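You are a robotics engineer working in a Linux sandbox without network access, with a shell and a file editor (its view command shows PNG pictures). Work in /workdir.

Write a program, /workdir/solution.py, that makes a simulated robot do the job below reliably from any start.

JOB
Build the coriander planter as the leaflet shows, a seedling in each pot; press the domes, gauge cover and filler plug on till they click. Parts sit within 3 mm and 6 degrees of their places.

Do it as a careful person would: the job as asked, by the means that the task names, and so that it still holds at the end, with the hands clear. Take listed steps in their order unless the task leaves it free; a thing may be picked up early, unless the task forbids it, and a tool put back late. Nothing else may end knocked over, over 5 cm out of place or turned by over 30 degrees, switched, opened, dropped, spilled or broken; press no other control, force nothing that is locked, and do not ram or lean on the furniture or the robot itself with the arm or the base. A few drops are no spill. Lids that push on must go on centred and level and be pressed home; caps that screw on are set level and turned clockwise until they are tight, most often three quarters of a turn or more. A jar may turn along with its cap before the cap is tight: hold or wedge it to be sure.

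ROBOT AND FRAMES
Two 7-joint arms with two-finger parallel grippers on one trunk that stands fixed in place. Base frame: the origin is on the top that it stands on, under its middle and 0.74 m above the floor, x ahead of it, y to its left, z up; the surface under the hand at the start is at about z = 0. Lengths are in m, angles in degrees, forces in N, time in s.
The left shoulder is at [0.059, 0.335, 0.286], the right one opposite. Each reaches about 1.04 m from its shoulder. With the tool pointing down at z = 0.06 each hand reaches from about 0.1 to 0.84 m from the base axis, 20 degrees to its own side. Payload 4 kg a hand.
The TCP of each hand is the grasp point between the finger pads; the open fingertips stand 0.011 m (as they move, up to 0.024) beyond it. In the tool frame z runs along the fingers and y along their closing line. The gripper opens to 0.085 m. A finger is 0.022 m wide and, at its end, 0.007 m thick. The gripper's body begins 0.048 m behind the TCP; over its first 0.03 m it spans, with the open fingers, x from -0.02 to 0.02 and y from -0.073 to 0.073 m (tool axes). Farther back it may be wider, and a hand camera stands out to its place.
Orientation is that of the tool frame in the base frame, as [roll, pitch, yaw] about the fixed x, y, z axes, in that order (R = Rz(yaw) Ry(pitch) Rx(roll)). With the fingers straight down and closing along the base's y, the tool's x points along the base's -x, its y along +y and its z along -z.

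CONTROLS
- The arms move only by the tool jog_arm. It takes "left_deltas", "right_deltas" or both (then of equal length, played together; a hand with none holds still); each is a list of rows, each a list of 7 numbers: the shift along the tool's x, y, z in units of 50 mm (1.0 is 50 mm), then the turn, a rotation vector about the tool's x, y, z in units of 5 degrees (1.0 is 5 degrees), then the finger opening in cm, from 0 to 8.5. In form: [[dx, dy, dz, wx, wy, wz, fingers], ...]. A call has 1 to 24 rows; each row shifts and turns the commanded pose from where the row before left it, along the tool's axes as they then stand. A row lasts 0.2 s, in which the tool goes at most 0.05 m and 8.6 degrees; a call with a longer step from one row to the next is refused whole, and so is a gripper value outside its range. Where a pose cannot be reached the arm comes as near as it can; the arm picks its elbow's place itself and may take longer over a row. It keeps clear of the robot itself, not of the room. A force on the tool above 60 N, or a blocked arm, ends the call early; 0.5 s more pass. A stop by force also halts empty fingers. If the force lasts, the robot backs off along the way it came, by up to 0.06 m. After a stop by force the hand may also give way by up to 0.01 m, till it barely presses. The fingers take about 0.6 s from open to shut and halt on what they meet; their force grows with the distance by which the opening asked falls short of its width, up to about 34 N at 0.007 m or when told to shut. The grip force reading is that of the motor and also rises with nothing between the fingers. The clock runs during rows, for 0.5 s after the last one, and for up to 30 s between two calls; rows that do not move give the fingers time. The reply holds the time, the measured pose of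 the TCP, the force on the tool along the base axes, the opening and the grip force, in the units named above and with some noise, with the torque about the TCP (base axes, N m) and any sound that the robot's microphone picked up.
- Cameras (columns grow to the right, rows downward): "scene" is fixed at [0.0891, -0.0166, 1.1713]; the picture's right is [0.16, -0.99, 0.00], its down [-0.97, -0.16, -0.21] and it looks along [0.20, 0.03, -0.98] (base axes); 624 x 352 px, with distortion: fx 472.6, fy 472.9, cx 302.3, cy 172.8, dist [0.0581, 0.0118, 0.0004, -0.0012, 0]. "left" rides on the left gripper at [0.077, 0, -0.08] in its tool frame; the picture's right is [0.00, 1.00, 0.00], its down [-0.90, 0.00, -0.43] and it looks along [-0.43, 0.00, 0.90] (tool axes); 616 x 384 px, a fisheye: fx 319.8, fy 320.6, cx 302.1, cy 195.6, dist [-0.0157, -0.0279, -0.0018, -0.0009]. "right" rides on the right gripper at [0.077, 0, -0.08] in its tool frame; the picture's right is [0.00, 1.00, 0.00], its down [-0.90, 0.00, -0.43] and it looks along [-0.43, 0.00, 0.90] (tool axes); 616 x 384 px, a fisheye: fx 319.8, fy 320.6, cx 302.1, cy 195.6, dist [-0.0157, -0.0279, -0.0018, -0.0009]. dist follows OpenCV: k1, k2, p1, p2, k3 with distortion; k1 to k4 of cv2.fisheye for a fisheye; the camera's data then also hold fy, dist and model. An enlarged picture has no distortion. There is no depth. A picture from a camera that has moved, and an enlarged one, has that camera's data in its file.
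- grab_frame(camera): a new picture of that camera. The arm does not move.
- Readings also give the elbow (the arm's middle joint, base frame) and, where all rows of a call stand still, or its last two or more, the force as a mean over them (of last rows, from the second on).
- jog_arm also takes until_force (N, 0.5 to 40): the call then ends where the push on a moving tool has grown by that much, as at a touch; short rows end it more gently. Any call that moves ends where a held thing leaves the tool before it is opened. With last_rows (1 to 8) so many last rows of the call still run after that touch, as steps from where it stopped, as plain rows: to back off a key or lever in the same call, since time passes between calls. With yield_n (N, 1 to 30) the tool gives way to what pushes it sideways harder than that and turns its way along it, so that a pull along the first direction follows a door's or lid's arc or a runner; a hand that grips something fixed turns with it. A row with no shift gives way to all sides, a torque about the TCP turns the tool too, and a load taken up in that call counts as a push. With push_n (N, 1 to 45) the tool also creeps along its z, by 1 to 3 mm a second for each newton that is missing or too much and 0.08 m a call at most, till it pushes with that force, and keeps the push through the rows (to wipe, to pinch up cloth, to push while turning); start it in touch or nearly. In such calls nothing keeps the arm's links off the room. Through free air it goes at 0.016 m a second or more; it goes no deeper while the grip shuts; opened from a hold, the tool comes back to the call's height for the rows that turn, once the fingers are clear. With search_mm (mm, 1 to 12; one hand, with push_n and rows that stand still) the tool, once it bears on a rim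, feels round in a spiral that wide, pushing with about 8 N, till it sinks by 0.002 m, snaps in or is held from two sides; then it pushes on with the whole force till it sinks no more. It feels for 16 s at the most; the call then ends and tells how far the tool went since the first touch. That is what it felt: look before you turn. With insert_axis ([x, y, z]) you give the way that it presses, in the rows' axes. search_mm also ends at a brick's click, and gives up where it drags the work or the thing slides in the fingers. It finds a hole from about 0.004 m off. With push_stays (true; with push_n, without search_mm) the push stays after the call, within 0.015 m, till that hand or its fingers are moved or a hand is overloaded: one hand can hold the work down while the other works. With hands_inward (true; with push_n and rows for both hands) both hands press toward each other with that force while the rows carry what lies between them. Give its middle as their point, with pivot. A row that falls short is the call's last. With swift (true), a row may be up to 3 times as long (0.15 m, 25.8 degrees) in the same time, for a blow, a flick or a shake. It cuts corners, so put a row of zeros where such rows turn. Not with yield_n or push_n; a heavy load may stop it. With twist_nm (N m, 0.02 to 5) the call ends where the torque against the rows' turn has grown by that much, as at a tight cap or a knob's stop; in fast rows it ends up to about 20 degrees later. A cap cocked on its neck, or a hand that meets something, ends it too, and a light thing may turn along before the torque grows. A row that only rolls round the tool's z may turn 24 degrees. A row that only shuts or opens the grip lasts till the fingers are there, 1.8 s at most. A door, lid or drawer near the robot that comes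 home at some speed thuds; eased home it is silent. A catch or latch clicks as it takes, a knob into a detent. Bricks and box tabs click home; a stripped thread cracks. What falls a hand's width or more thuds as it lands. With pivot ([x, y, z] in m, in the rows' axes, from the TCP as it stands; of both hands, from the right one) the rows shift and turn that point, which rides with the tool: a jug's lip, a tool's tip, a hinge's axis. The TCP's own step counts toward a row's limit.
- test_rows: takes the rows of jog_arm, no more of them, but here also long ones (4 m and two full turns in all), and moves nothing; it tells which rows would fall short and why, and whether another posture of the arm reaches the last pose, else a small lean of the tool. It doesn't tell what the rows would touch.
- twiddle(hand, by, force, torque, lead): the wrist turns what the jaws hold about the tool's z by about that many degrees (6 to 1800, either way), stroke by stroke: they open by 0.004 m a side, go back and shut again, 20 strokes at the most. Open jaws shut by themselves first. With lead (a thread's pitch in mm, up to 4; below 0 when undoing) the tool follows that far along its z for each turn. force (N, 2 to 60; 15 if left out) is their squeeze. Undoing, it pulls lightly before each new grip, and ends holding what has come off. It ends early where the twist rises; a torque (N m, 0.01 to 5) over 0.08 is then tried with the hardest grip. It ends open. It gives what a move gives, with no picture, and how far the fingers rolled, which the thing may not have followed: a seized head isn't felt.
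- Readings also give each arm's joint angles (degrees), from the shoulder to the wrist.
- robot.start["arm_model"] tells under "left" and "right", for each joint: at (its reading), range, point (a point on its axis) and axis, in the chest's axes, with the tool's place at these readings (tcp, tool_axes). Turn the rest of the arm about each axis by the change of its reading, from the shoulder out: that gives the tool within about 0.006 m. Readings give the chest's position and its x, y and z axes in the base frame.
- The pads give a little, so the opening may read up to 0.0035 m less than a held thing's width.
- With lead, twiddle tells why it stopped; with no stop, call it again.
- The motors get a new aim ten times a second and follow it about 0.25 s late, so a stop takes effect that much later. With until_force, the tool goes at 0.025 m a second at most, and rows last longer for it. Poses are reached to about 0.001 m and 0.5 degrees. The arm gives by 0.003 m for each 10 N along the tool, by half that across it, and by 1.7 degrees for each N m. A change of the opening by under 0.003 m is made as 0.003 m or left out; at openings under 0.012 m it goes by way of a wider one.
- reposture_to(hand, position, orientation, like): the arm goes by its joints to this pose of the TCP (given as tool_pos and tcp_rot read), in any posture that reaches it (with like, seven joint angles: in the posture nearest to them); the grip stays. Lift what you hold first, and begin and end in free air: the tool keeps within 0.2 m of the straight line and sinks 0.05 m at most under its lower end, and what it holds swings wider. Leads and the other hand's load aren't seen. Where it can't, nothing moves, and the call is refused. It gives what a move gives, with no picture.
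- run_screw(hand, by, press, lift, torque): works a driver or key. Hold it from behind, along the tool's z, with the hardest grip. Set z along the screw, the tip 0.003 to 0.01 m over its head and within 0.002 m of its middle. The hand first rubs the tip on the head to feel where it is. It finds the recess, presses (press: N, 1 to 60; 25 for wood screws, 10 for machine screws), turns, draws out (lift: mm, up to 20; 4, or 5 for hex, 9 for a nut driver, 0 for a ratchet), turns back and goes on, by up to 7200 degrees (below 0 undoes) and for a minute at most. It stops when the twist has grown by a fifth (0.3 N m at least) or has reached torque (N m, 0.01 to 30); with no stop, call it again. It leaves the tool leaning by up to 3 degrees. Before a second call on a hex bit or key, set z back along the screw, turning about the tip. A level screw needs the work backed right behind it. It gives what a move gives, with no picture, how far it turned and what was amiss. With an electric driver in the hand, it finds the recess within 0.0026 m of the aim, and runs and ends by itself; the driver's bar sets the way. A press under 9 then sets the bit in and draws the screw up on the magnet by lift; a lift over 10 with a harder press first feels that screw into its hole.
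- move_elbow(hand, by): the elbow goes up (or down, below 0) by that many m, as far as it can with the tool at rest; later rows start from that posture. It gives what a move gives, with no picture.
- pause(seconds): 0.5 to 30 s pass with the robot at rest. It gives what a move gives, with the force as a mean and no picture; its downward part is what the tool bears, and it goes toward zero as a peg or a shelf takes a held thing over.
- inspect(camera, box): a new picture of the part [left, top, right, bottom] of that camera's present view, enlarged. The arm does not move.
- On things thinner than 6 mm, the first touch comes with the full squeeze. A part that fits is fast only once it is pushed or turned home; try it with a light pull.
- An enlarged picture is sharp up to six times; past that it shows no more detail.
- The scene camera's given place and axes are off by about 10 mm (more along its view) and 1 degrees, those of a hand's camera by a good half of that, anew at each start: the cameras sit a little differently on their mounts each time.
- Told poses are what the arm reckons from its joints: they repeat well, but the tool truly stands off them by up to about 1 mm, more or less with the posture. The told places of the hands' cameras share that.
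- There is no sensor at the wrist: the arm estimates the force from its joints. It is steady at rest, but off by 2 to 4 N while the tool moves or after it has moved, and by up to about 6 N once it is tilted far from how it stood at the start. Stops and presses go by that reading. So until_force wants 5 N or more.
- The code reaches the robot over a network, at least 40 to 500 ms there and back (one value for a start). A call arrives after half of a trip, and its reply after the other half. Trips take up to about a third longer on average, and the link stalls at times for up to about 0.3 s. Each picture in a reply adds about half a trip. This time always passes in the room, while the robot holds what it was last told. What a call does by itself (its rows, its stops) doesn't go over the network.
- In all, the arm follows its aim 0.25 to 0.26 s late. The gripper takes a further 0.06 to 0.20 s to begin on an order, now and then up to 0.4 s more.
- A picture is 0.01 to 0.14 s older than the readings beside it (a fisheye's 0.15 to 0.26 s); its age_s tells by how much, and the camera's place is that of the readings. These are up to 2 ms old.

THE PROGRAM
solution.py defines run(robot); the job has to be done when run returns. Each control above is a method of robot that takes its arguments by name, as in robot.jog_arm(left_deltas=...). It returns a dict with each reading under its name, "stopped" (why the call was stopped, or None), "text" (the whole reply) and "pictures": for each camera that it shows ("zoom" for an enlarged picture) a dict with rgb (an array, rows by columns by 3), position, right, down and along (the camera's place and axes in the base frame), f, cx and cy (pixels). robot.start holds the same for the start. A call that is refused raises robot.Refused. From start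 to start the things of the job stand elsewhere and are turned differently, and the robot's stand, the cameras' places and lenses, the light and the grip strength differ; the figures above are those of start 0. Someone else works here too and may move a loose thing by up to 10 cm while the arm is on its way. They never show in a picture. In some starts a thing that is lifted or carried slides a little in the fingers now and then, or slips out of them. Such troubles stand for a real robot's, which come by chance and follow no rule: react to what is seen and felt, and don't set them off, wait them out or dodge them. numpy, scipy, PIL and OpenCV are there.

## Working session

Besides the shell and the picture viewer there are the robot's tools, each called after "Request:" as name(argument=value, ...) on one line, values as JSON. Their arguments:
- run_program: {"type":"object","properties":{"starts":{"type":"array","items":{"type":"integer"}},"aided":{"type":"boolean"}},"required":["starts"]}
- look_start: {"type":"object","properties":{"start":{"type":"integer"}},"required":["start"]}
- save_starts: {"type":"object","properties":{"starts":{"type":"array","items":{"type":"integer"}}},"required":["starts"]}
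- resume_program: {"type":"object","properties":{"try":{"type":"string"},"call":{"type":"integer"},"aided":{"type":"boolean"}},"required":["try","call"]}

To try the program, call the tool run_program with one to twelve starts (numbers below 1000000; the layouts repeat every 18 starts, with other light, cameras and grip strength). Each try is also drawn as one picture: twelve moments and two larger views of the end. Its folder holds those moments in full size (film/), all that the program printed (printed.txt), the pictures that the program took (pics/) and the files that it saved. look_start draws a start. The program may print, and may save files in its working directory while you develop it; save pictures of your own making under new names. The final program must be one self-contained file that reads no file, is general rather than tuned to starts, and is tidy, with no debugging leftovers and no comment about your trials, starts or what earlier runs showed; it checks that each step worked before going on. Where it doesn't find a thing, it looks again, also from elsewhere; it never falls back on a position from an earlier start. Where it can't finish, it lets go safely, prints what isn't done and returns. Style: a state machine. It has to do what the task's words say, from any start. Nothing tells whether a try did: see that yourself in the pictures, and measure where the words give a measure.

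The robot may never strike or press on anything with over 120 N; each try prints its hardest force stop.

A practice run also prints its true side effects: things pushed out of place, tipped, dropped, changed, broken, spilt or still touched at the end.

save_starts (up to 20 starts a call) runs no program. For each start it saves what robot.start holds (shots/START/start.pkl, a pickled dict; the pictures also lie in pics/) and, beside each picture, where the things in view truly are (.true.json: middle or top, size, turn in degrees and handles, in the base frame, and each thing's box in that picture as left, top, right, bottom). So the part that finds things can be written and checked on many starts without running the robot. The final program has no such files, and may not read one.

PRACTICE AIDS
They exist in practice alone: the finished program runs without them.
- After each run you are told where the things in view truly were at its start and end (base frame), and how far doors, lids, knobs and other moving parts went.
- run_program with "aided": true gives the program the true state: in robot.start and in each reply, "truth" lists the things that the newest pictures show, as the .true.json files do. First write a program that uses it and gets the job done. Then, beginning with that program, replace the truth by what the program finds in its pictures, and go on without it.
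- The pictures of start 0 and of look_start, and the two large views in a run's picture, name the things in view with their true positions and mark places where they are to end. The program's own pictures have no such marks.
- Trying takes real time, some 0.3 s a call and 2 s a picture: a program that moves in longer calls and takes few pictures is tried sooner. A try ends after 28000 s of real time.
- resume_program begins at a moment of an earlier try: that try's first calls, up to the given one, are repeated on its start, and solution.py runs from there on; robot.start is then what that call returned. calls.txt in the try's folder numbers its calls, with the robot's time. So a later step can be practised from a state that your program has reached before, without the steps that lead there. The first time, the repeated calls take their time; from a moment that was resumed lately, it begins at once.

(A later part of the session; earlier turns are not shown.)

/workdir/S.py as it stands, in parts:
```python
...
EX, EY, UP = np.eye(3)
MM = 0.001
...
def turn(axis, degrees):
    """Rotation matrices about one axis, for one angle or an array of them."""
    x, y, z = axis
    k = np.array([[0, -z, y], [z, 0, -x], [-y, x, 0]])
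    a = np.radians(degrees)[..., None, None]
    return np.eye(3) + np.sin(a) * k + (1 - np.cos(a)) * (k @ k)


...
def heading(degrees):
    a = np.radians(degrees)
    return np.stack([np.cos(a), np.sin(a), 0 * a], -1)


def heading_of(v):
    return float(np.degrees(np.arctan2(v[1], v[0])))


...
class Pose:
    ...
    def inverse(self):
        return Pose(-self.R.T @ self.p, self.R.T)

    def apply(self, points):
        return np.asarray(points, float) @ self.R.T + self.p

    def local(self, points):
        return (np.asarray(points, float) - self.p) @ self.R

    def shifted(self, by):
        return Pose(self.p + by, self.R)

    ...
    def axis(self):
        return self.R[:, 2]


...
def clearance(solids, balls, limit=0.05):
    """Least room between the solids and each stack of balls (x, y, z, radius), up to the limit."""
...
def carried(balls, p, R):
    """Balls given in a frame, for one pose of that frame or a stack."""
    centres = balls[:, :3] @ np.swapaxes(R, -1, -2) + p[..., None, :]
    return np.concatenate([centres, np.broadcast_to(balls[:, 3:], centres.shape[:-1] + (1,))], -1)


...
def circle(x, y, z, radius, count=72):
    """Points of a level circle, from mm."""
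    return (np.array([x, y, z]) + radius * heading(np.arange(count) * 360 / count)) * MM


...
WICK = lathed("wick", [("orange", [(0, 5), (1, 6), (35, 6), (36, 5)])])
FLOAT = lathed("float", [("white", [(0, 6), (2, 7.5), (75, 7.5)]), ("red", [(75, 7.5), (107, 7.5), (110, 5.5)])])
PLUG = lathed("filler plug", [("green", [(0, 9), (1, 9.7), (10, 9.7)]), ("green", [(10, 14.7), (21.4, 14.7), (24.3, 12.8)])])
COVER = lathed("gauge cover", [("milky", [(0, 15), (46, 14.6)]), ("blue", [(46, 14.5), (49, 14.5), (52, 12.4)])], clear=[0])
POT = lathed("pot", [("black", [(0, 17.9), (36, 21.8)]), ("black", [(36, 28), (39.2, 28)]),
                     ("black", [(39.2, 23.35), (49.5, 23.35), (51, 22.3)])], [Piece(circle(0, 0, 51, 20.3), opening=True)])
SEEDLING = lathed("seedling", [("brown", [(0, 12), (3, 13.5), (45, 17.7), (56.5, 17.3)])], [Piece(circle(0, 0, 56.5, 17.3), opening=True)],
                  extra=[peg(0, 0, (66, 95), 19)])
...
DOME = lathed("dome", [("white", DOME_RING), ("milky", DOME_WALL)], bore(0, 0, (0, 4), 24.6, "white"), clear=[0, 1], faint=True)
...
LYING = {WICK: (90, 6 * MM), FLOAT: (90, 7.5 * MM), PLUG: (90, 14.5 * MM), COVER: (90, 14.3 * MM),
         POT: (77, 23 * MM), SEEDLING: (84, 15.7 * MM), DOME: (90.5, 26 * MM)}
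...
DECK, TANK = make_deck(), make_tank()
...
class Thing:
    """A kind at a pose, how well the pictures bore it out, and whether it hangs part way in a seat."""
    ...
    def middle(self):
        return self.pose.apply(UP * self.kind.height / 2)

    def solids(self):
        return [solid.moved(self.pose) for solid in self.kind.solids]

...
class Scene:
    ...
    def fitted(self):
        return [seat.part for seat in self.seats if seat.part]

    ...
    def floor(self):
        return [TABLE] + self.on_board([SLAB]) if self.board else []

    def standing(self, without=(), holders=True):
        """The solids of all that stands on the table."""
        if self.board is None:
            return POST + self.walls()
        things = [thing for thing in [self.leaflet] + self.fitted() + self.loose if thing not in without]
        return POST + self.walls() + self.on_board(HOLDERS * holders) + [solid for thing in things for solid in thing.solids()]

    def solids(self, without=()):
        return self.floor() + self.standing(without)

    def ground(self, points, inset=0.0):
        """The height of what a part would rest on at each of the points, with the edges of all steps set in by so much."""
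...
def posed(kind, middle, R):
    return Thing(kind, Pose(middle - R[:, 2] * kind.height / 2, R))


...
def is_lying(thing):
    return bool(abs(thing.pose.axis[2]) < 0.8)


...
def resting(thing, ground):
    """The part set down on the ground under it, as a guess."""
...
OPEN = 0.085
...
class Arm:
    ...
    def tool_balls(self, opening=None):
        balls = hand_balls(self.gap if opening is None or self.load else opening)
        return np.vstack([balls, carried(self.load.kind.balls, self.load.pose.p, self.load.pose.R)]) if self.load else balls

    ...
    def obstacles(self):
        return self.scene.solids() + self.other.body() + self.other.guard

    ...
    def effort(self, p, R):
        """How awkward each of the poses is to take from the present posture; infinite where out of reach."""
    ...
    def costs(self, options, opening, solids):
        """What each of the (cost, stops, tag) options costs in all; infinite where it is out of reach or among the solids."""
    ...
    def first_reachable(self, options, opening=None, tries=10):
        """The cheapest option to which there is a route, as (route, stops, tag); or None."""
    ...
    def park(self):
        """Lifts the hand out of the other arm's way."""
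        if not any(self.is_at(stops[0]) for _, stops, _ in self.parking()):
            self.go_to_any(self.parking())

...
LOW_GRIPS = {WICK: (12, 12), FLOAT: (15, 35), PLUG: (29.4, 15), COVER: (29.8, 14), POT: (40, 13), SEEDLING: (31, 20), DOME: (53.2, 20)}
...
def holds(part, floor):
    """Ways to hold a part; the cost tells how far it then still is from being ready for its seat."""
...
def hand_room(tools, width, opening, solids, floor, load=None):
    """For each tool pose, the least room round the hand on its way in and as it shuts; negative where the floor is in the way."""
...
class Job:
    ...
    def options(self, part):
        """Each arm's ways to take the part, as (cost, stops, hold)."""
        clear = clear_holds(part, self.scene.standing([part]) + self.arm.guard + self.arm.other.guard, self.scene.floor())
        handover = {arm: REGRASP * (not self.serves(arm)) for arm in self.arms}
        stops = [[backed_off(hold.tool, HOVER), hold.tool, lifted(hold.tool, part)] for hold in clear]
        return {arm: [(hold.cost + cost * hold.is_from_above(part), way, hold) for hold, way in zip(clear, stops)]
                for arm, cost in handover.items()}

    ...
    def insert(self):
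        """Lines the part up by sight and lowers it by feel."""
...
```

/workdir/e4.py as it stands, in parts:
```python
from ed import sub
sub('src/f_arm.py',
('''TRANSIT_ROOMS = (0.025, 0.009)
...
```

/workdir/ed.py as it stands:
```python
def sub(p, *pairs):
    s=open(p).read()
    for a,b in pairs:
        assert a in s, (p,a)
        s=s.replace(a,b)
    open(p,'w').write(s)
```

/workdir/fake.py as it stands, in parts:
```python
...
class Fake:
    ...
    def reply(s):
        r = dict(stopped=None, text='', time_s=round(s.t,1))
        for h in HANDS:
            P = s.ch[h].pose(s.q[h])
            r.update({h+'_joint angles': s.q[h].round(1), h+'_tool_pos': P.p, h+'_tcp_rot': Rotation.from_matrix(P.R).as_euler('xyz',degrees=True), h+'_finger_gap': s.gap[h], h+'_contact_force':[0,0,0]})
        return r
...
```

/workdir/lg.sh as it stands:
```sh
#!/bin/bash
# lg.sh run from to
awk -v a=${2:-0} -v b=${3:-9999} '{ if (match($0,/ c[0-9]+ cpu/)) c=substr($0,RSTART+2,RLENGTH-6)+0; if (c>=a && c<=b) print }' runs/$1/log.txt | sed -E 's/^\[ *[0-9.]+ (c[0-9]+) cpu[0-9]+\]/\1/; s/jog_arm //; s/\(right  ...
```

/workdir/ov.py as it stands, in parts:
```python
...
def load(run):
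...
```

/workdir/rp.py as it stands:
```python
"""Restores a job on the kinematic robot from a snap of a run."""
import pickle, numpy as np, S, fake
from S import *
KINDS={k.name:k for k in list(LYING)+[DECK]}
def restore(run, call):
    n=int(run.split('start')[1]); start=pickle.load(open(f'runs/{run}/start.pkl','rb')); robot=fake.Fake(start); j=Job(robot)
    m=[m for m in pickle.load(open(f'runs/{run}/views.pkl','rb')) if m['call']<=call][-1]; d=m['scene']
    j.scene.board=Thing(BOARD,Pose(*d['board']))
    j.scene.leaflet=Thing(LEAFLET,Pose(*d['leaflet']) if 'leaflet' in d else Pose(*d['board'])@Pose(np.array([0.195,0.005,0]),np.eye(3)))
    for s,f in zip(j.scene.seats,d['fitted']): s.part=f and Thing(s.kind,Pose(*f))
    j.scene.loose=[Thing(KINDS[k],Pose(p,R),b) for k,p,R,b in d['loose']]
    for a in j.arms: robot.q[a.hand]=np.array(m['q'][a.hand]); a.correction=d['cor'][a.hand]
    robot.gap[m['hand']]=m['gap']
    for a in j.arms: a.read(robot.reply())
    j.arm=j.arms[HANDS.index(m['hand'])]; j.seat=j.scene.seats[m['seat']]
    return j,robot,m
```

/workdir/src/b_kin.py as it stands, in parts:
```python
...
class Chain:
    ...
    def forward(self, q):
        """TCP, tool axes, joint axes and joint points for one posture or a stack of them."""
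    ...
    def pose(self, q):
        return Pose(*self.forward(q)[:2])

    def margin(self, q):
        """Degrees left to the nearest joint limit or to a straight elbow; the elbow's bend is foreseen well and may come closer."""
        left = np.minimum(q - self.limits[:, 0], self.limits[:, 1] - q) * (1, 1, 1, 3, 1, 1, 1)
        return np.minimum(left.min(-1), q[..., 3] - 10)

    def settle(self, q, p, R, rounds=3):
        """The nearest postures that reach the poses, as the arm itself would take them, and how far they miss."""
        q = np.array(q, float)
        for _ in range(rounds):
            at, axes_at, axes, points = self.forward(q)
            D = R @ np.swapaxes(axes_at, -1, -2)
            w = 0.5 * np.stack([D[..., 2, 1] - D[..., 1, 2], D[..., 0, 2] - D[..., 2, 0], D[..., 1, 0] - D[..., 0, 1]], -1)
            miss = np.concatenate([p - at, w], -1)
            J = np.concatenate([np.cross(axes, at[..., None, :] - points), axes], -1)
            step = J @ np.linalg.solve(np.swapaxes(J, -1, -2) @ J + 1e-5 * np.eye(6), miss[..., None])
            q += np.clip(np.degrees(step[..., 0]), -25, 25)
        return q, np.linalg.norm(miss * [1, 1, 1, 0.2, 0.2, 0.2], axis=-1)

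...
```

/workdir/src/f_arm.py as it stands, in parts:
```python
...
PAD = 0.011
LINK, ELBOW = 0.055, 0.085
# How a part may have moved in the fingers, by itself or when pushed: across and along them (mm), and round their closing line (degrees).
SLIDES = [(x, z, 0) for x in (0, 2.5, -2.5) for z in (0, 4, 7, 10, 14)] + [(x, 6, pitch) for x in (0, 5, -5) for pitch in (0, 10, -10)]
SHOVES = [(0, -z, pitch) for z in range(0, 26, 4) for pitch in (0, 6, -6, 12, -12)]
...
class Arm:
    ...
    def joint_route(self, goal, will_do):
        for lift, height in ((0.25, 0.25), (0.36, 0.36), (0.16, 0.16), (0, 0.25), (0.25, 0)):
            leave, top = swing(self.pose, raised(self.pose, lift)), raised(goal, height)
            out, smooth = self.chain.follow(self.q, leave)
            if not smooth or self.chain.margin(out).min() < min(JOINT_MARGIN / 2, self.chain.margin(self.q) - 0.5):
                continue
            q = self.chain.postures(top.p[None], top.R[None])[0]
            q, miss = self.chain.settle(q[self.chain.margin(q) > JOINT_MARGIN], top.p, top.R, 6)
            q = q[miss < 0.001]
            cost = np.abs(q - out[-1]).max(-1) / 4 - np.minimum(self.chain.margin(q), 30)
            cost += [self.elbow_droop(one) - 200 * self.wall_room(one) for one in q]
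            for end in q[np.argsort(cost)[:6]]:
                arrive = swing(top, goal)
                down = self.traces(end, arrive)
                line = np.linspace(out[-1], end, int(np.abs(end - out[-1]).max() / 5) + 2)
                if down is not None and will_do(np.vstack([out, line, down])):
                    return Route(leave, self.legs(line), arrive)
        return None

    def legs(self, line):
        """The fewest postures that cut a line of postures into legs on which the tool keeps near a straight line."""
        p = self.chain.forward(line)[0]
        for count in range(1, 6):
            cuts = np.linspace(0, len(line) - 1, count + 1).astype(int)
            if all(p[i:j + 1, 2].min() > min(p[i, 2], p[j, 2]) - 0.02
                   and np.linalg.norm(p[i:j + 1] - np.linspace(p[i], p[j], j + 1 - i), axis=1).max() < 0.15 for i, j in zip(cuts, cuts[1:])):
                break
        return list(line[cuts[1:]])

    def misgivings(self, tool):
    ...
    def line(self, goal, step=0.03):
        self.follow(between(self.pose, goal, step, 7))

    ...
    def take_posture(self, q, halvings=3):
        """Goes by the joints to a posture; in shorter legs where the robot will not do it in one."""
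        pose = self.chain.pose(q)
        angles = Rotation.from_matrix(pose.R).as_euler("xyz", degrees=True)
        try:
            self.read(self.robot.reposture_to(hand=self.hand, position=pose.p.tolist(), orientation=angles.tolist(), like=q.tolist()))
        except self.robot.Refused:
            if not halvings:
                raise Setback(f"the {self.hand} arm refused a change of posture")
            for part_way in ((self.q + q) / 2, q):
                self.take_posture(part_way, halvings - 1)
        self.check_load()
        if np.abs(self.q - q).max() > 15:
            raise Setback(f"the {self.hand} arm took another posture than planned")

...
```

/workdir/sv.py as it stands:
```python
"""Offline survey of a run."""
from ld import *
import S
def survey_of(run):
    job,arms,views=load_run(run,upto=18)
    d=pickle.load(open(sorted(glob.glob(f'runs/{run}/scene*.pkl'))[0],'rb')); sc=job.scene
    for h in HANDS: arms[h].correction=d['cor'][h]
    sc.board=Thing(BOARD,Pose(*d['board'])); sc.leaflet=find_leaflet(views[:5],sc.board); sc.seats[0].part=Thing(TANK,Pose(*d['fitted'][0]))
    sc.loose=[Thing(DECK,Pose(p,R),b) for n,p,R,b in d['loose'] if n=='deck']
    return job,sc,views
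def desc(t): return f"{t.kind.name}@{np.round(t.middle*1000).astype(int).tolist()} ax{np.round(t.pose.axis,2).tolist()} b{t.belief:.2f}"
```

```bash
cd /workdir && python3 - <<'EOF'
from ed import sub
sub('src/b_kin.py',
('''    def settle(self''','''    def is_bent(self, q):
        """Whether shoulder and wrist are bent enough for the robot to find the posture again from the tool's pose."""
        return (np.abs(q[..., 1]) > 9) & (np.abs(q[..., 5]) > 15)

    def settle(self'''))
sub('src/f_arm.py',
('''            cost = np.abs(q - out[-1]).max(-1) / 4 - np.minimum(self.chain.margin(q), 30)
''','''            cost = np.abs(q - out[-1]).max(-1) / 4 - np.minimum(self.chain.margin(q), 30) - 25 * self.chain.is_bent(q)
'''),
('''        """The fewest postures that cut a line of postures into legs on which the tool keeps near a straight line."""
        p = self.chain.forward(line)[0]
        for count in range(1, 6):
            cuts = np.linspace(0, len(line) - 1, count + 1).astype(int)
            if all(p[i:j + 1, 2].min() > min(p[i, 2], p[j, 2]) - 0.02
                   and np.linalg.norm(p[i:j + 1] - np.linspace(p[i], p[j], j + 1 - i), axis=1).max() < 0.15 for i, j in zip(cuts, cuts[1:])):
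                break
        return list(line[cuts[1:]])
''','''        """Bent postures that cut a line of postures into short legs, on which the tool keeps near a straight line."""
        p, cuts = self.chain.forward(line)[0], [0]

        def is_short(i, j):
            bulge = np.linalg.norm(p[i:j + 1] - np.linspace(p[i], p[j], j + 1 - i), axis=1).max()
            return bulge < 0.15 and p[i:j + 1, 2].min() > min(p[i, 2], p[j, 2]) - 0.02 and (np.abs(line[j] - line[i]) < LONGEST_LEG).all()

        while cuts[-1] < len(line) - 1:
            ends = [j for j in range(cuts[-1] + 1, len(line)) if self.chain.is_bent(line[j]) or j == len(line) - 1]
            cuts.append(max((j for j in ends if is_short(cuts[-1], j)), default=ends[0]))
        return list(line[cuts[1:]])
'''),
('''LINK, ELBOW = 0.055, 0.085
''','''LINK, ELBOW = 0.055, 0.085
LONGEST_LEG = (70, 40, 70, 60, 90, 55, 150)
'''),
('''            for part_way in ((self.q + q) / 2, q):
''','''            between_them = self.q + np.outer((0.5, 0.4, 0.6, 0.3, 0.7, 0.2, 0.8), q - self.q)
            for part_way in (between_them[self.chain.is_bent(between_them).argmax()], q):
'''),
('''        if np.abs(self.q - q).max() > 15:
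''','''        if self.reply["stopped"] or np.abs(self.q - q).max() > 15:
'''))
EOF
python3 build.py x_debug.py; cat t50.py t51.py; W=200 ./lg.sh 023_start118 570 600
```

```text
"""why is there no way"""
from rp import *
from ld import load_run
from sv import desc
import sys,time,re
for run in sys.argv[1:]:
    L=open(f'runs/{run}/log.txt').read().split('\n')
    _,arms,views=load_run(run,upto=90)
    for i,l in enumerate(L):
        if 'finds no way to' in l:
            g=[x for x in L[:i] if 'GRASP' in x or 'REACH' in x][-1]; c=int(re.search(r' c(\d+) ',g).group(1)); P=np.array(eval(re.search(r'@(\[.*?\])',g).group(1)))*MM
            j,robot,m=restore(run,c); 
            for h in HANDS: arms[h].correction=m['scene']['cor'][h]
            V=[v for v in views if v.meta['call']<=c][-2:]
            part=min(j.scene.loose,key=lambda t:np.linalg.norm(t.middle-P))
            take_stock(j.scene,V,P[:2]-.14,P[:2]+.14,[part])
            part=min(j.scene.loose,key=lambda t:np.linalg.norm(t.middle-P)); out=f'{run} c{c} was {g.split("]",1)[1]} now {desc(part)}'
            for arm in j.arms:
                opts=j.options(part)[arm]; costs=arm.costs(opts,OPEN,arm.obstacles()) if opts else np.array([]); out+=f' | {arm.hand} n{np.isfinite(costs).sum()}/{len(opts)}'
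                if arm is j.arm:
                  for tries in (10,60):
                    t=time.time(); b=arm.first_reachable(opts,OPEN,tries); out+=f' {tries}:{b and round(b[2].cost,1)} {time.time()-t:.0f}s'
            print(out,flush=True)
import sys, S, numpy as np, plan_test
from S import *
from sv import desc
class Stop(Exception): pass
orig=Arm.go_to_any
def gta(a,options,opening=None):
    try: return orig(a,options,opening)
    except Setback as e:
        if 'no clear way' not in str(e): raise
        print(a.hand,'at',a.pose.p.round(3),'q',a.q.round(0),'margin',a.chain.margin(a.q),'tilt',angle_between(a.pose.axis,-UP),'load',a.load and desc(a.load),'n',len(options), 'other', a.other.pose.p.round(3))
        if options:
            c=a.costs(options,opening,a.obstacles()); print('finite',np.isfinite(c).sum(),'room now',a.room(a.q,a.tool_balls(opening),a.obstacles()))
            for tries in (60,): print(tries,a.first_reachable(options,opening,tries) is not None)
            for lift in (0.16,0.25,0.36):
                leave=swing(a.pose,raised(a.pose,lift)); out,sm=a.chain.follow(a.q,leave); print(lift,sm,a.chain.margin(out).round(0),(a.room(out,a.tool_balls(opening),a.obstacles())*1000).round(0))
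        raise Stop
Arm.go_to_any=gta
for r in sys.argv[1:]:
    try: plan_test.test(r)
    except Stop: pass
c571 elbow off [-19.1, -7.1, 4.5] room 300.0 [12.3, 13.2, -64.1, 128.6, 12.3, 70.9, -152.1]
c576 SETBACK choose no seedling can be taken
c576 RECOVER left 
c578 CHOOSE left 
c578 APPROACH left seedling@[89, 250, 15] ax[-0.99, -0.08, 0.08] b0.96
c582 REACH left seedling@[89, 251, 15] ax[-0.99, -0.07, 0.09] b0.90
c582 SETBACK reach the left arm finds no way to the seedling
c582 RECOVER left 
c584 CHOOSE left 
c588 SETBACK choose no seedling can be taken
c588 RECOVER left 
c590 CHOOSE left 
c594 SETBACK choose no seedling can be taken
c594 RECOVER left 
c596 CHOOSE left 
c600 SETBACK choose no seedling can be taken
c600 RECOVER left 
```

```bash
cd /workdir && cat > t67.py <<'EOF'
from rp import *
from sv import desc
import sys
np.set_printoptions(linewidth=200, suppress=True, precision=3)
j,robot,m=restore(sys.argv[1],int(sys.argv[2])); sc=j.scene
part=min([t for t in sc.loose if t.kind is j.seat.kind],key=lambda t:t.middle[0]); print(desc(part), [desc(t) for t in sc.loose if np.linalg.norm(t.middle-part.middle)<0.25], sc.board.pose.p)
every=holds(part,sc.floor()); print('holds',len(every))
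for arm in j.arms:
    opts=j.options(part)[arm]; c=arm.costs(opts,OPEN,sc.solids()+arm.other.guard) if opts else []
    print(arm.hand,len(opts),np.isfinite(c).sum())
    for (cost,stops,h),cc in zip(opts,c):
        sol=sc.solids()+arm.other.guard
        hand=clearance(sol+arm.guard,carried(arm.tool_balls(OPEN),stops[0].p,stops[0].R))
        print('  ',h.tool.p,h.tool.axis,'cam',h.tool.R[:,0],f'w{h.width:.3f} cost {cost:.1f} all {cc:.1f} hover room {hand:.3f} effort',[round(float(arm.effort(s.p[None],s.R[None])[0]),1) for s in stops])
EOF
export OMP_NUM_THREADS=1; timeout 200 python3 t67.py 023_start118 588; ls runs/023_start118 | grep "o58"
```

```text
seedling@[89, 251, 15] ax[-0.99, -0.07, 0.09] b0.90 ['seedling@[89, 251, 15] ax[-0.99, -0.07, 0.09] b0.90'] [ 0.309 -0.086 -0.   ]
holds 84
left 0 0
right 0 0
o582_look.jpg
o588_look.jpg
```

View /workdir/runs/023_start118/o588_look.jpg

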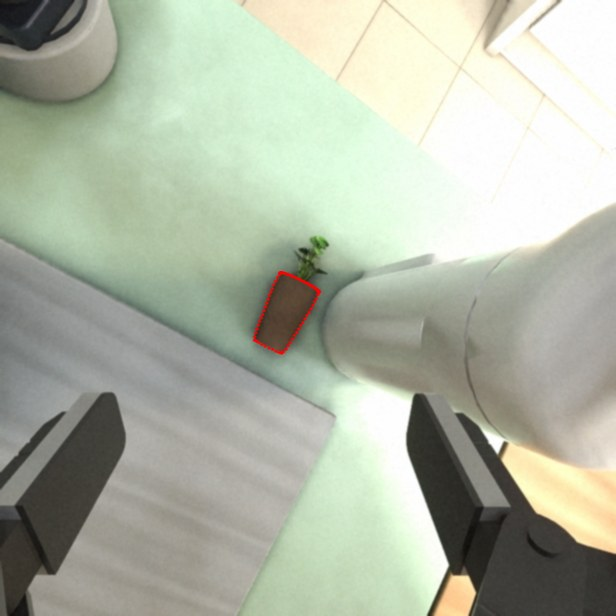

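View /workdir/runs/023_start118/film.png

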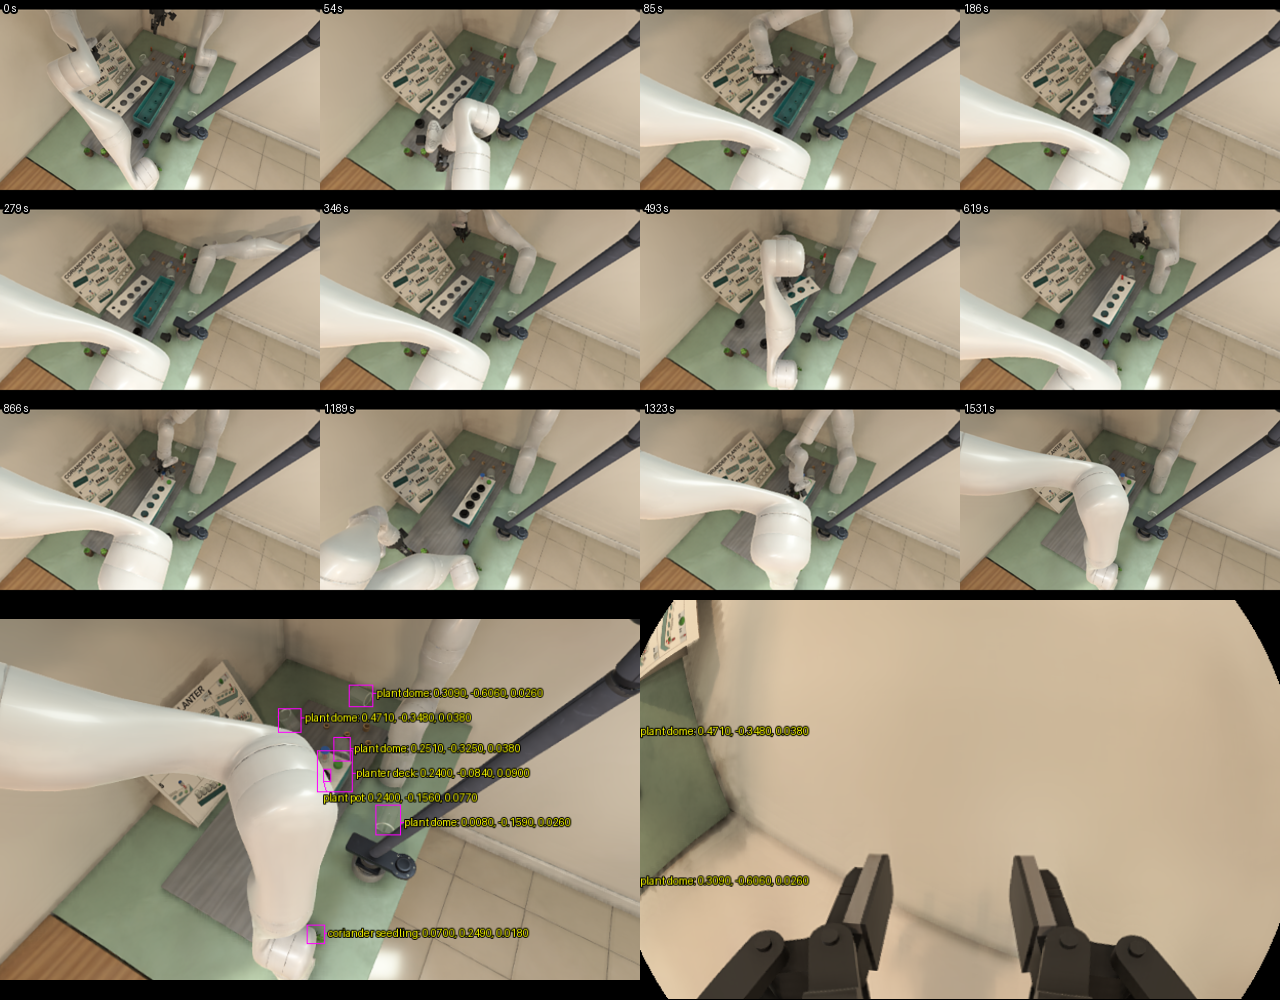

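```bash
cd /workdir && cat > t68.py <<'EOF'
from rp import *
from sv import desc
import sys
np.set_printoptions(linewidth=200, suppress=True, precision=3)
j,robot,m=restore(sys.argv[1],int(sys.argv[2])); sc=j.scene
part=min([t for t in sc.loose if t.kind is j.seat.kind],key=lambda t:t.middle[0]); print(part.pose.p)
every=holds(part,sc.floor()); G=j.arms[0].guard
for h in every:
    r=[hand_room([h.tool],h.width,h.width+0.006,s,sc.floor())[0] for s in (G[:1],G[1:],sc.standing([part]))]
    if min(r)>-0.02: print(h.tool.p,h.tool.axis,'cam',h.tool.R[:,0],f'w{h.width:.3f} cost {h.cost:.1f}',np.array(r))
EOF
export OMP_NUM_THREADS=1; timeout 200 python3 t68.py 023_start118 588; for r in 009_start10 020_start64 021_start82 022_start100; do grep -h "^ *seedling@" runs/$r/log.txt | head -4 | cut -c1-60 | tr '\n' ' '; echo; done
```

```text
[0.117 0.253 0.013]
[0.062 0.246 0.031] [ 0.755  0.203 -0.624] cam [-0.654  0.165 -0.738] w0.035 cost 4.6 [-0.017  0.05   0.05 ]
[0.062 0.246 0.031] [ 0.755  0.203 -0.624] cam [ 0.654 -0.165  0.738] w0.035 cost 4.6 [-0.017  0.033  0.05 ]
[0.063 0.245 0.033] [ 0.63   0.229 -0.742] cam [-0.775  0.128 -0.618] w0.035 cost 4.5 [-0.018  0.048  0.05 ]
[0.063 0.245 0.033] [ 0.63   0.229 -0.742] cam [ 0.775 -0.128  0.618] w0.035 cost 4.5 [-0.018  0.018  0.05 ]
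[0.065 0.245 0.033] [ 0.485  0.248 -0.839] cam [-0.873  0.086 -0.48 ] w0.035 cost 4.7 [-0.019  0.034  0.05 ]
[0.065 0.245 0.033] [ 0.485  0.248 -0.839] cam [ 0.873 -0.086  0.48 ] w0.035 cost 4.7 [-0.019  0.008  0.05 ]
[0.077 0.246 0.033] [-0.513  0.198 -0.835] cam [-0.857 -0.171  0.486] w0.035 cost 8.5 [-0.015  0.012  0.05 ]
[0.077 0.246 0.033] [-0.513  0.198 -0.835] cam [ 0.857  0.171 -0.486] w0.035 cost 8.5 [-0.015  0.037  0.05 ]
[0.08  0.246 0.031] [-0.775  0.128 -0.618] cam [-0.63  -0.229  0.742] w0.035 cost 8.6 [-0.011  0.043  0.05 ]
[0.099 0.247 0.031] [-0.103  0.252 -0.962] cam [-0.994 -0.072  0.088] w0.031 cost 10.5 [-0.012  0.004  0.05 ]
[0.099 0.247 0.031] [-0.103  0.252 -0.962] cam [ 0.994  0.072 -0.088] w0.031 cost 10.5 [-0.012  0.022  0.05 ]
[0.104 0.247 0.033] [-0.513  0.198 -0.835] cam [-0.857 -0.171  0.486] w0.031 cost 10.5 [-0.     0.025  0.05 ]
[0.103 0.252 0.028] [-0.499 -0.036 -0.866] cam [-0.863 -0.062  0.501] w0.031 cost 10.0 [-0.009 -0.01   0.05 ]
[0.103 0.252 0.028] [-0.499 -0.036 -0.866] cam [ 0.863  0.062 -0.501] w0.031 cost 10.0 [-0.009  0.024  0.05 ]
[0.103 0.257 0.033] [-0.48  -0.27  -0.835] cam [ 0.873 -0.047 -0.486] w0.031 cost 10.5 [-0.015  0.001  0.05 ]
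[0.104 0.247 0.033] [-0.513  0.198 -0.835] cam [ 0.857  0.171 -0.486] w0.031 cost 10.5 [-0.    0.05  0.05]
[0.108 0.248 0.031] [-0.775  0.128 -0.618] cam [-0.63  -0.229  0.742] w0.031 cost 10.6 [0.001 0.05  0.05 ]
[0.107 0.252 0.025] [-0.764 -0.055 -0.642] cam [-0.641 -0.046  0.766] w0.031 cost 10.0 [-0.004  0.029  0.05 ]
[0.107 0.257 0.031] [-0.749 -0.237 -0.618] cam [-0.656  0.136  0.742] w0.031 cost 10.6 [-0.006  0.01   0.05 ]

  seedling@[89, 250, 14] ax[-0.99, -0.07, 0.1] b0.95   seedling@[153, 175, 40] ax[-0.0, -0.0, 1.0] b0.81   seedling@[313, 317, 40] ax[0.0, -0.0, 1.0] b0.75   seedling@[392, 352, 28] ax[0.0, 0.0, 1.0] b0.62 
  seedling@[87, 250, 16] ax[-0.98, -0.07, 0.17] b0.84   seedling@[151, 176, 40] ax[-0.0, 0.0, 1.0] b0.79   seedling@[313, 317, 40] ax[0.0, -0.0, 1.0] b0.66   seedling@[392, 352, 28] ax[0.0, -0.0, 1.0] b0.61 
  seedling@[312, 317, 39] ax[-0.0, -0.0, 1.0] b0.84   seedling@[390, 353, 27] ax[0.0, -0.0, 1.0] b0.80   seedling@[151, 175, 40] ax[0.0, -0.0, 1.0] b0.79   seedling@[88, 250, 16] ax[-0.99, -0.09, 0.11] b0.77 grep: runs/009_start10/log.txt: No such file or directory
```

```bash
cd /workdir && cat > t69.py <<'EOF'
"""random lying parts near the columns: is there a hold"""
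from rp import *
import sys,time
j,robot,m=restore('023_start118',588); sc=j.scene; rng=np.random.default_rng(0)
for a in j.arms: a.park()
res={}; t0=time.time(); bad=[]
for n in range(int(sys.argv[1])):
    kind=[SEEDLING,POT,DOME,WICK,PLUG,COVER][n%6]; side=1 if kind in (SEEDLING,POT) else -1
    while True:
        a=rng.uniform(-100,100); r=rng.uniform(0.075,0.12); p=np.array([0.059,0.335*side,0])+r*heading(a); yaw=rng.uniform(0,360)
        pitch,h=LYING[kind]; t=posed(kind,p+h*UP,turn(UP,yaw)@turn(EY,pitch)); t=resting(t,sc.ground).thing; t.belief=0.9
        skin=np.insert(t.pose.apply(kind.skin),3,0,1)
        if clearance(j.arms[0].column+j.arms[1].column,skin)>0.012 and np.ptp(sc.ground(skin[:,:3]))<MM: break
    sc.loose=[t]; j.seat=[s for s in sc.seats if s.kind is kind][0]; ok=False
    for arm,opts in j.options(t).items():
        if opts and not ok: ok=arm.first_reachable(opts,OPEN) is not None
    res.setdefault(kind.name,[]).append(ok)
    if not ok: bad.append((kind.name[:4],round(a),round(r*1000),round(yaw),round(1000*clearance(j.arms[0].column+j.arms[1].column,skin))))
print({k:f'{sum(v)}/{len(v)}' for k,v in res.items()},f'{time.time()-t0:.0f}s'); print(sorted(bad))
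EOF
export OMP_NUM_THREADS=1; timeout 550 python3 t69.py 120
```

```text
{'seedling': '19/20', 'pot': '20/20', 'dome': '20/20', 'wick': '11/20', 'filler plug': '16/20', 'gauge cover': '19/20'} 171s
[('fill', -81, 75, 116, 18), ('fill', -70, 79, 265, 22), ('fill', 45, 79, 142, 12), ('fill', 69, 81, 269, 14), ('gaug', 89, 84, 184, 17), ('seed', 63, 79, 329, 18), ('wick', -60, 104, 284, 42), ('wick', -51, 110, 273, 48), ('wick', -2, 119, 279, 50), ('wick', 50, 79, 153, 19), ('wick', 52, 98, 334, 38), ('wick', 53, 90, 308, 30), ('wick', 59, 85, 19, 17), ('wick', 59, 101, 47, 31), ('wick', 62, 97, 356, 33)]
```

```bash
cd /workdir && cat > t70.py <<'EOF'
from rp import *
import sys,time
np.set_printoptions(linewidth=200, suppress=True, precision=3)
j,robot,m=restore('023_start118',588); sc=j.scene
for a in j.arms: a.park()
for a,r,yaw in [(-2,119,279),(-51,110,273),(52,98,334),(59,101,47),(62,97,356)]:
    kind=WICK; p=np.array([0.059,-0.335,0])+r*MM*heading(a); pitch,h=LYING[kind]; t=resting(posed(kind,p+h*UP,turn(UP,yaw)@turn(EY,pitch)),sc.ground).thing
    sc.loose=[t]; j.seat=sc.seats[1]; print(t.middle, len(holds(t,sc.floor())))
    for arm,opts in j.options(t).items():
        c=arm.costs(opts,OPEN,arm.obstacles()) if opts else np.array([])
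        print('  ',arm.hand,len(opts),np.isfinite(c).sum(), arm.first_reachable(opts,OPEN,40) is not None)
EOF
export OMP_NUM_THREADS=1; timeout 550 python3 t70.py
```

```text
[ 0.178 -0.339  0.018] 30
   left 17 0 False
   right 17 2 False
[ 0.128 -0.42   0.006] 0
   left 0 0 False
   right 0 0 False
[ 0.119 -0.258  0.006] 14
   left 0 0 False
   right 0 0 False
[ 0.111 -0.248  0.006] 16
   left 0 0 False
   right 0 0 False
[ 0.105 -0.249  0.006] 28
   left 0 0 False
   right 0 0 False
```

```bash
cd /workdir && ls scenes; cat > t71.py <<'EOF'
import pickle, glob, numpy as np, cv2
from S import *
KINDS={k.name:k for k in list(LYING)+[DECK]}
best={}
for f in sorted(glob.glob('runs/02[0123]*/scene*.pkl')):
    n=int(f.split('start')[1].split('/')[0])%18; best[n]=f
im=np.full((900,1300,3),255,np.uint8); P=lambda p:(int(650-p[1]*1000),int(450-p[0]*1000))
cv2.rectangle(im,P((0.17,0.42)),P((-0.17,-0.42)),(0,0,0)); cv2.rectangle(im,P((0.36,0.58)),P((-0.4,-0.59)),(150,150,150))
col={'wick':(0,140,255),'float':(0,0,255),'filler plug':(0,200,0),'gauge cover':(255,0,0),'pot':(0,0,0),'seedling':(20,70,120),'dome':(200,200,0),'deck':(200,0,200)}
pool=[]
for n,f in sorted(best.items()):
    d=pickle.load(open(f,'rb')); B=Pose(*d['board']); T=B.inverse()@Pose(*d['fitted'][0])
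    print(n,B.p.round(3),'tank',T.p.round(3),round(heading_of(T.R[:,0])),end=' ')
    for s in (1,-1): cv2.circle(im,P(B.local((0.059,0.335*s,0))),47,(200,200,200),1)
    for k,p,R,b in d['loose']:
        if b<0.6: continue
        t=Thing(KINDS[k],B.inverse()@Pose(p,R)); pool.append((n,k,t.pose.p,t.pose.R))
        if k=='deck': print('deck',t.pose.p.round(3),round(heading_of(t.pose.R[:,0])))
        elif is_lying(t): cv2.arrowedLine(im,P(t.pose.p),P(t.pose.apply(UP*t.kind.height)),col[k],2,tipLength=0.2)
        else: cv2.circle(im,P(t.middle),5,col[k],-1 if t.pose.axis[2]>0 else 1)
pickle.dump(pool,open('pool.pkl','wb')); cv2.imwrite('tmp/a.png',im)
EOF
python3 t71.py
```

```text
0.pkl
1.pkl
10.pkl
11.pkl
12.pkl
14.pkl
15.pkl
16.pkl
17.pkl
2.pkl
3.pkl
4.pkl
5.pkl
6.pkl
7.pkl
8.pkl
9.pkl
0 [ 0.358  0.014 -0.   ] tank [-0.068  0.001  0.012] -90 deck [0.081 0.034 0.012] 98
1 [ 0.357  0.018 -0.   ] tank [-0.068 -0.002  0.012] -90 deck [0.06  0.045 0.012] -89
2 [ 0.31  -0.035 -0.   ] tank [-0.069  0.     0.012] -90 deck [0.096 0.001 0.012] -90
3 [ 0.362  0.02  -0.   ] tank [-0.072 -0.004  0.012] -90 deck [ 0.093 -0.004  0.012] -90
4 [ 0.36  -0.087 -0.   ] tank [-0.069  0.001  0.012] -90 deck [0.096 0.002 0.012] -90
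5 [0.361 0.014 0.   ] tank [-0.07   0.001  0.012] -89 deck [0.095 0.002 0.012] -89
6 [ 0.362 -0.087  0.   ] tank [-0.072  0.002  0.012] -90 deck [0.093 0.002 0.012] -90
7 [ 0.358 -0.087  0.   ] tank [-0.068  0.001  0.012] -90 deck [0.066 0.03  0.012] 87
8 [ 0.309 -0.088 -0.   ] tank [-0.07   0.002  0.012] -90 deck [0.095 0.002 0.012] -90
9 [0.357 0.019 0.   ] tank [-0.068 -0.004  0.012] -90 deck [ 0.097 -0.004  0.012] -90
10 [ 0.309 -0.086 -0.   ] tank [-0.07   0.     0.012] -89 deck [0.091 0.028 0.012] 81
11 [0.36  0.014 0.   ] tank [-0.069  0.     0.012] -90 deck [0.108 0.022 0.012] 97
12 [0.357 0.015 0.   ] tank [-0.067  0.     0.012] -90 deck [0.079 0.03  0.012] 84
13 [ 0.362 -0.135 -0.   ] tank [-0.072  0.001  0.012] -90 deck [0.093 0.001 0.012] -90
14 [0.357 0.013 0.   ] tank [-0.067  0.001  0.012] -90 deck [0.098 0.002 0.012] -90
15 [ 0.357 -0.087 -0.   ] tank [-0.068  0.002  0.012] -90 deck [0.097 0.003 0.012] -90
16 [0.357 0.017 0.   ] tank [-0.067 -0.003  0.012] -90 deck [ 0.097 -0.003  0.012] -90
17 [0.359 0.014 0.   ] tank [-0.069  0.     0.012] -90 deck [0.095 0.001 0.012] -90
```

View /workdir/tmp/a.png

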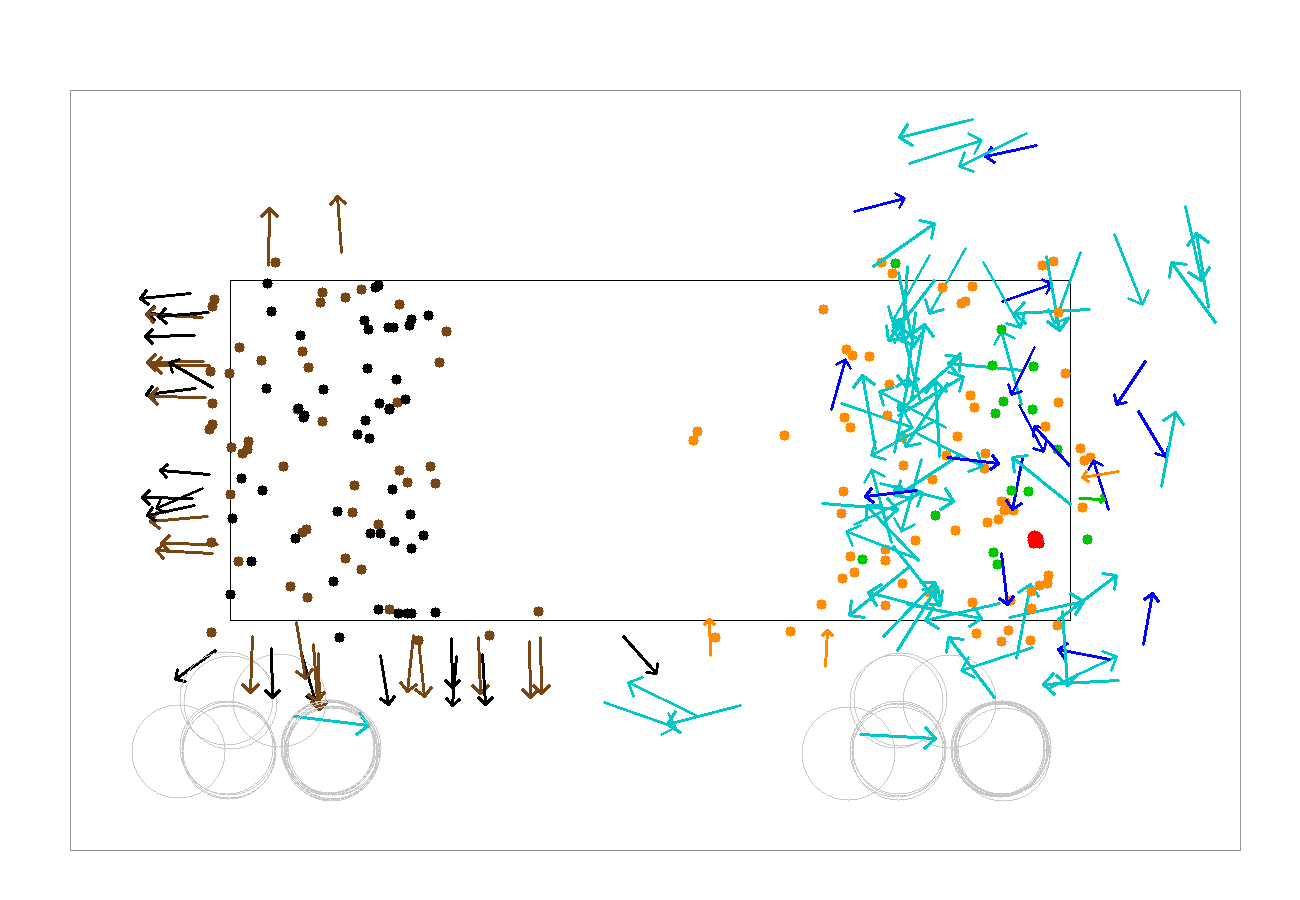

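```bash
cd /workdir && cat > t72.py <<'EOF'
"""toppled parts near the left column, rolled parts near the right one and the walls: is there a hold"""
from rp import *
import sys,time
j,robot,m=restore('023_start118',588); sc=j.scene; rng=np.random.default_rng(0); B0=sc.board.pose.p.copy()
for a in j.arms: a.park()
things=[sc.board,sc.leaflet]+sc.fitted(); res={}; t0=time.time(); bad=[]; cols=j.arms[0].column+j.arms[1].column
for n in range(int(sys.argv[2])):
    kind=dict(l=[SEEDLING,POT],r=[DOME,COVER],w=[DOME,COVER],k=[WICK,PLUG])[sys.argv[1]][n%2]
    B=np.array([rng.choice([0.309,0.359]),rng.choice([0.015,-0.035,-0.085,-0.135]),0]); by=B-sc.board.pose.p
    for t in things: t.pose=t.pose.shifted(by)
    pitch,h=LYING[kind]
    while True:
        if sys.argv[1] in 'lk':
            yaw=180+rng.normal()*12; y=0.335*(1 if sys.argv[1]=='l' else -1)+rng.uniform(-0.12,0.12)
            p=np.array([B[0]-0.17-rng.uniform(0.004,0.035),y,0])+heading(yaw)*kind.height/2
        elif sys.argv[1]=='r': yaw=rng.uniform(0,360); p=np.array([0.059,-0.335,0])+rng.uniform(0.06,0.11)*heading(rng.uniform(-100,100))
        else: yaw=rng.uniform(0,360); p=B+([rng.uniform(-0.3,0.36),rng.uniform(-0.59,-0.54),0] if n%4<2 else [rng.uniform(0.31,0.36),rng.uniform(-0.58,-0.25),0])
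        t=resting(posed(kind,p+h*UP,turn(UP,yaw)@turn(EY,pitch)),sc.ground).thing; t.belief=0.9
        skin=np.insert(t.pose.apply(kind.skin),3,0,1); sc.loose=[]; gap=clearance(cols+sc.standing(),skin)
        if gap>0.001: break
    sc.loose=[t]; j.seat=[s for s in sc.seats if s.kind is kind][0]; ok=False; N=[]
    for arm,opts in j.options(t).items():
        N.append(len(opts))
        if opts and not ok: ok=arm.first_reachable(opts,OPEN) is not None
    res.setdefault(kind.name,[]).append(ok)
    if not ok: bad.append(f'{kind.name[:4]} B{(B[:2]*1000).round().astype(int)} p{(t.middle*1000).round().astype(int)} yaw{yaw:.0f} gap{gap*1000:.0f} n{N[0]}')
print(sys.argv[1],{k:f'{sum(v)}/{len(v)}' for k,v in res.items()},f'{time.time()-t0:.0f}s'); print('\n'.join(sorted(bad)))
EOF
export OMP_NUM_THREADS=1; ( (timeout 280 python3 t72.py l 100; timeout 280 python3 t72.py k 60) > tmp/p1.txt 2>&1 & (timeout 280 python3 t72.py r 80; timeout 280 python3 t72.py w 80) > tmp/p2.txt 2>&1; wait); cat tmp/p1.txt tmp/p2.txt
```

```text
l {'seedling': '46/50', 'pot': '50/50'} 117s
seed B[309 -35] p[ 83 263  15] yaw177 gap1 n0
seed B[309 -35] p[ 84 404  15] yaw202 gap1 n0
seed B[309 -85] p[ 79 252  15] yaw185 gap15 n0
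seed B[309 -85] p[ 98 259  15] yaw180 gap7 n0
k {'wick': '20/30', 'filler plug': '26/30'} 72s
fill B[ 309 -135] p[ 111 -253   14] yaw174 gap28 n0
fill B[ 309 -135] p[ 118 -224   14] yaw175 gap50 n18
fill B[309  15] p[ 121 -361   14] yaw174 gap6 n0
fill B[309 -35] p[  95 -273   14] yaw187 gap2 n0
wick B[ 309 -135] p[  93 -381    6] yaw190 gap3 n0
wick B[ 359 -135] p[ 146 -297    6] yaw175 gap26 n0
wick B[ 359 -135] p[ 149 -328    6] yaw197 gap23 n0
wick B[ 359 -135] p[ 152 -258    6] yaw182 gap50 n0
wick B[ 359 -135] p[ 161 -318    6] yaw186 gap37 n0
wick B[309 -35] p[  88 -239    6] yaw172 gap41 n0
wick B[309 -35] p[ 109 -380    6] yaw176 gap6 n0
wick B[309 -85] p[  87 -269    6] yaw179 gap9 n0
wick B[309 -85] p[ 116 -235    6] yaw190 gap48 n0
wick B[309 -85] p[ 117 -220    6] yaw171 gap48 n0
r {'dome': '31/40', 'gauge cover': '29/40'} 91s
dome B[ 309 -135] p[  94 -260   26] yaw141 gap3 n0
dome B[ 309 -135] p[ 131 -270   35] yaw149 gap5 n0
dome B[ 309 -135] p[ 134 -357   37] yaw81 gap4 n0
dome B[ 359 -135] p[  67 -413   27] yaw4 gap10 n4
dome B[ 359 -135] p[ 142 -307   26] yaw133 gap4 n0
dome B[309  15] p[  46 -423   27] yaw353 gap20 n5
dome B[359  15] p[  67 -443   27] yaw217 gap24 n33
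dome B[359  15] p[  87 -437   27] yaw276 gap24 n6
dome B[359  15] p[  99 -405   27] yaw19 gap10 n0
gaug B[ 309 -135] p[ 133 -302   24] yaw180 gap3 n1
gaug B[ 309 -135] p[ 136 -327   25] yaw227 gap3 n0
gaug B[ 359 -135] p[ 112 -376   14] yaw251 gap2 n0
gaug B[ 359 -135] p[ 140 -357   14] yaw281 gap13 n0
gaug B[309 -85] p[  45 -414   14] yaw41 gap11 n11
gaug B[309 -85] p[  74 -252   14] yaw203 gap9 n0
gaug B[309 -85] p[  82 -271   14] yaw340 gap1 n0
gaug B[309 -85] p[ 104 -263   14] yaw166 gap15 n0
gaug B[359 -35] p[  93 -403   14] yaw358 gap10 n0
gaug B[359 -35] p[ 123 -361   14] yaw268 gap2 n0
gaug B[359 -85] p[  82 -411   14] yaw248 gap7 n13
w {'dome': '40/40', 'gauge cover': '37/40'} 115s
gaug B[309  15] p[ 258 -550   14] yaw114 gap5 n15
gaug B[309 -85] p[ 209 -648   14] yaw123 gap7 n26
gaug B[359  15] p[  70 -537   14] yaw259 gap19 n1
```

```bash
cd /workdir && cat > exp_holds.py <<'EOF'
import S, os
from S import *
MODE=os.environ.get('MODE','')
SPARE = {WICK: [(12, 12), (12, 32)], FLOAT: [(15, 35)], PLUG: [(29.4, 15),(29.4,26),(29.4,8)], COVER: [(29.8, 14), (30, 3), (29, 47)], POT: [(40, 13), (38, 3)], SEEDLING: [(31, 20), (28.5, 6)], DOME: [(53.2, 20), (56.4, 3), (52, 66)]}
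old=S.holds
def holds(part, floor):
    out=[]; keep=(S.LOW_GRIPS[part.kind], S.SLANTS)
    if 's' in MODE: S.SLANTS=S.SLANTS+(150,-150,103,-103,77,-77)
    for skew in ((0,20,-20) if 'k' in MODE else (0,))+((40,-40) if 'K' in MODE else ()):
        for g in SPARE[part.kind] if 'g' in MODE else SPARE[part.kind][:1]:
            S.LOW_GRIPS[part.kind]=g; c=part.pose.apply(g[1]*MM*UP); R=turn(UP,skew)
            H=old(Thing(part.kind,Pose(c+R@(part.pose.p-c),R@part.pose.R)),floor)
            if skew: H=[h for h in H if abs(h.width-g[0]*MM)<1e-6]
            if skew and H:
                sol=part.solids(); ok=[max(hand_room([h.tool],h.width+0.016,h.width+0.016,sol,[])[0],-1)>0.0005 for h in H]
                H=[h for h,o in zip(H,ok) if o]
            out+=H
    S.LOW_GRIPS[part.kind],S.SLANTS=keep
    seen={}
    for h in out: seen[tuple(np.r_[h.tool.p,h.tool.R.ravel()].round(4))]=h
    return list(seen.values())
S.holds=holds
EOF
sed -i 's/^import sys,time$/import sys,time,exp_holds/; s/^print(sys.argv\[1\],{k/print(exp_holds.MODE,sys.argv[1],{k/' t72.py
export OMP_NUM_THREADS=1; ( (for m in g gs; do for c in "l 60" "k 60" "r 80"; do MODE=$m timeout 280 python3 t72.py $c | head -1; done; done) > tmp/p1.txt 2>&1 &  (for m in gsk; do for c in "l 60" "k 60" "r 80"; do MODE=$m timeout 280 python3 t72.py $c ; done; done) > tmp/p2.txt 2>&1; wait); cat tmp/p1.txt tmp/p2.txt
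```

```text
Still running in the background as job /tmp/bash_jobs.1000/2bd8e89721ae (pid 11592).
```

```bash
cat /tmp/bash_jobs.1000/2bd8e89721ae/stdout
```

```text
g l {'seedling': '30/30', 'pot': '30/30'} 79s
g k {'wick': '21/30', 'filler plug': '27/30'} 88s
g r {'dome': '33/40', 'gauge cover': '33/40'} 148s
gs l {'seedling': '30/30', 'pot': '30/30'} 91s
gs k {'wick': '21/30', 'filler plug': '28/30'} 90s
gs r {'dome': '34/40', 'gauge cover': '33/40'} 173s
gsk l {'seedling': '30/30', 'pot': '30/30'} 106s

gsk k {'wick': '25/30', 'filler plug': '28/30'} 268s
fill B[309  15] p[ 121 -361   14] yaw174 gap6 n0
fill B[309 -35] p[  95 -273   14] yaw187 gap2 n0
wick B[ 309 -135] p[  93 -381    6] yaw190 gap3 n0
wick B[ 359 -135] p[ 152 -258    6] yaw182 gap50 n3
wick B[309 -35] p[ 109 -380    6] yaw176 gap6 n0
wick B[309 -85] p[  87 -269    6] yaw179 gap9 n0
wick B[309 -85] p[ 116 -235    6] yaw190 gap48 n0
gsk r {'dome': '38/40', 'gauge cover': '35/40'} 270s
dome B[ 309 -135] p[ 131 -270   35] yaw149 gap5 n0
dome B[ 359 -135] p[  67 -413   27] yaw4 gap10 n4
gaug B[ 309 -135] p[ 136 -327   25] yaw227 gap3 n0
gaug B[ 359 -135] p[ 112 -376   14] yaw251 gap2 n0
gaug B[309 -85] p[  82 -271   14] yaw340 gap1 n0
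gaug B[309 -85] p[ 104 -263   14] yaw166 gap15 n0
gaug B[359 -35] p[ 123 -361   14] yaw268 gap2 n0
```

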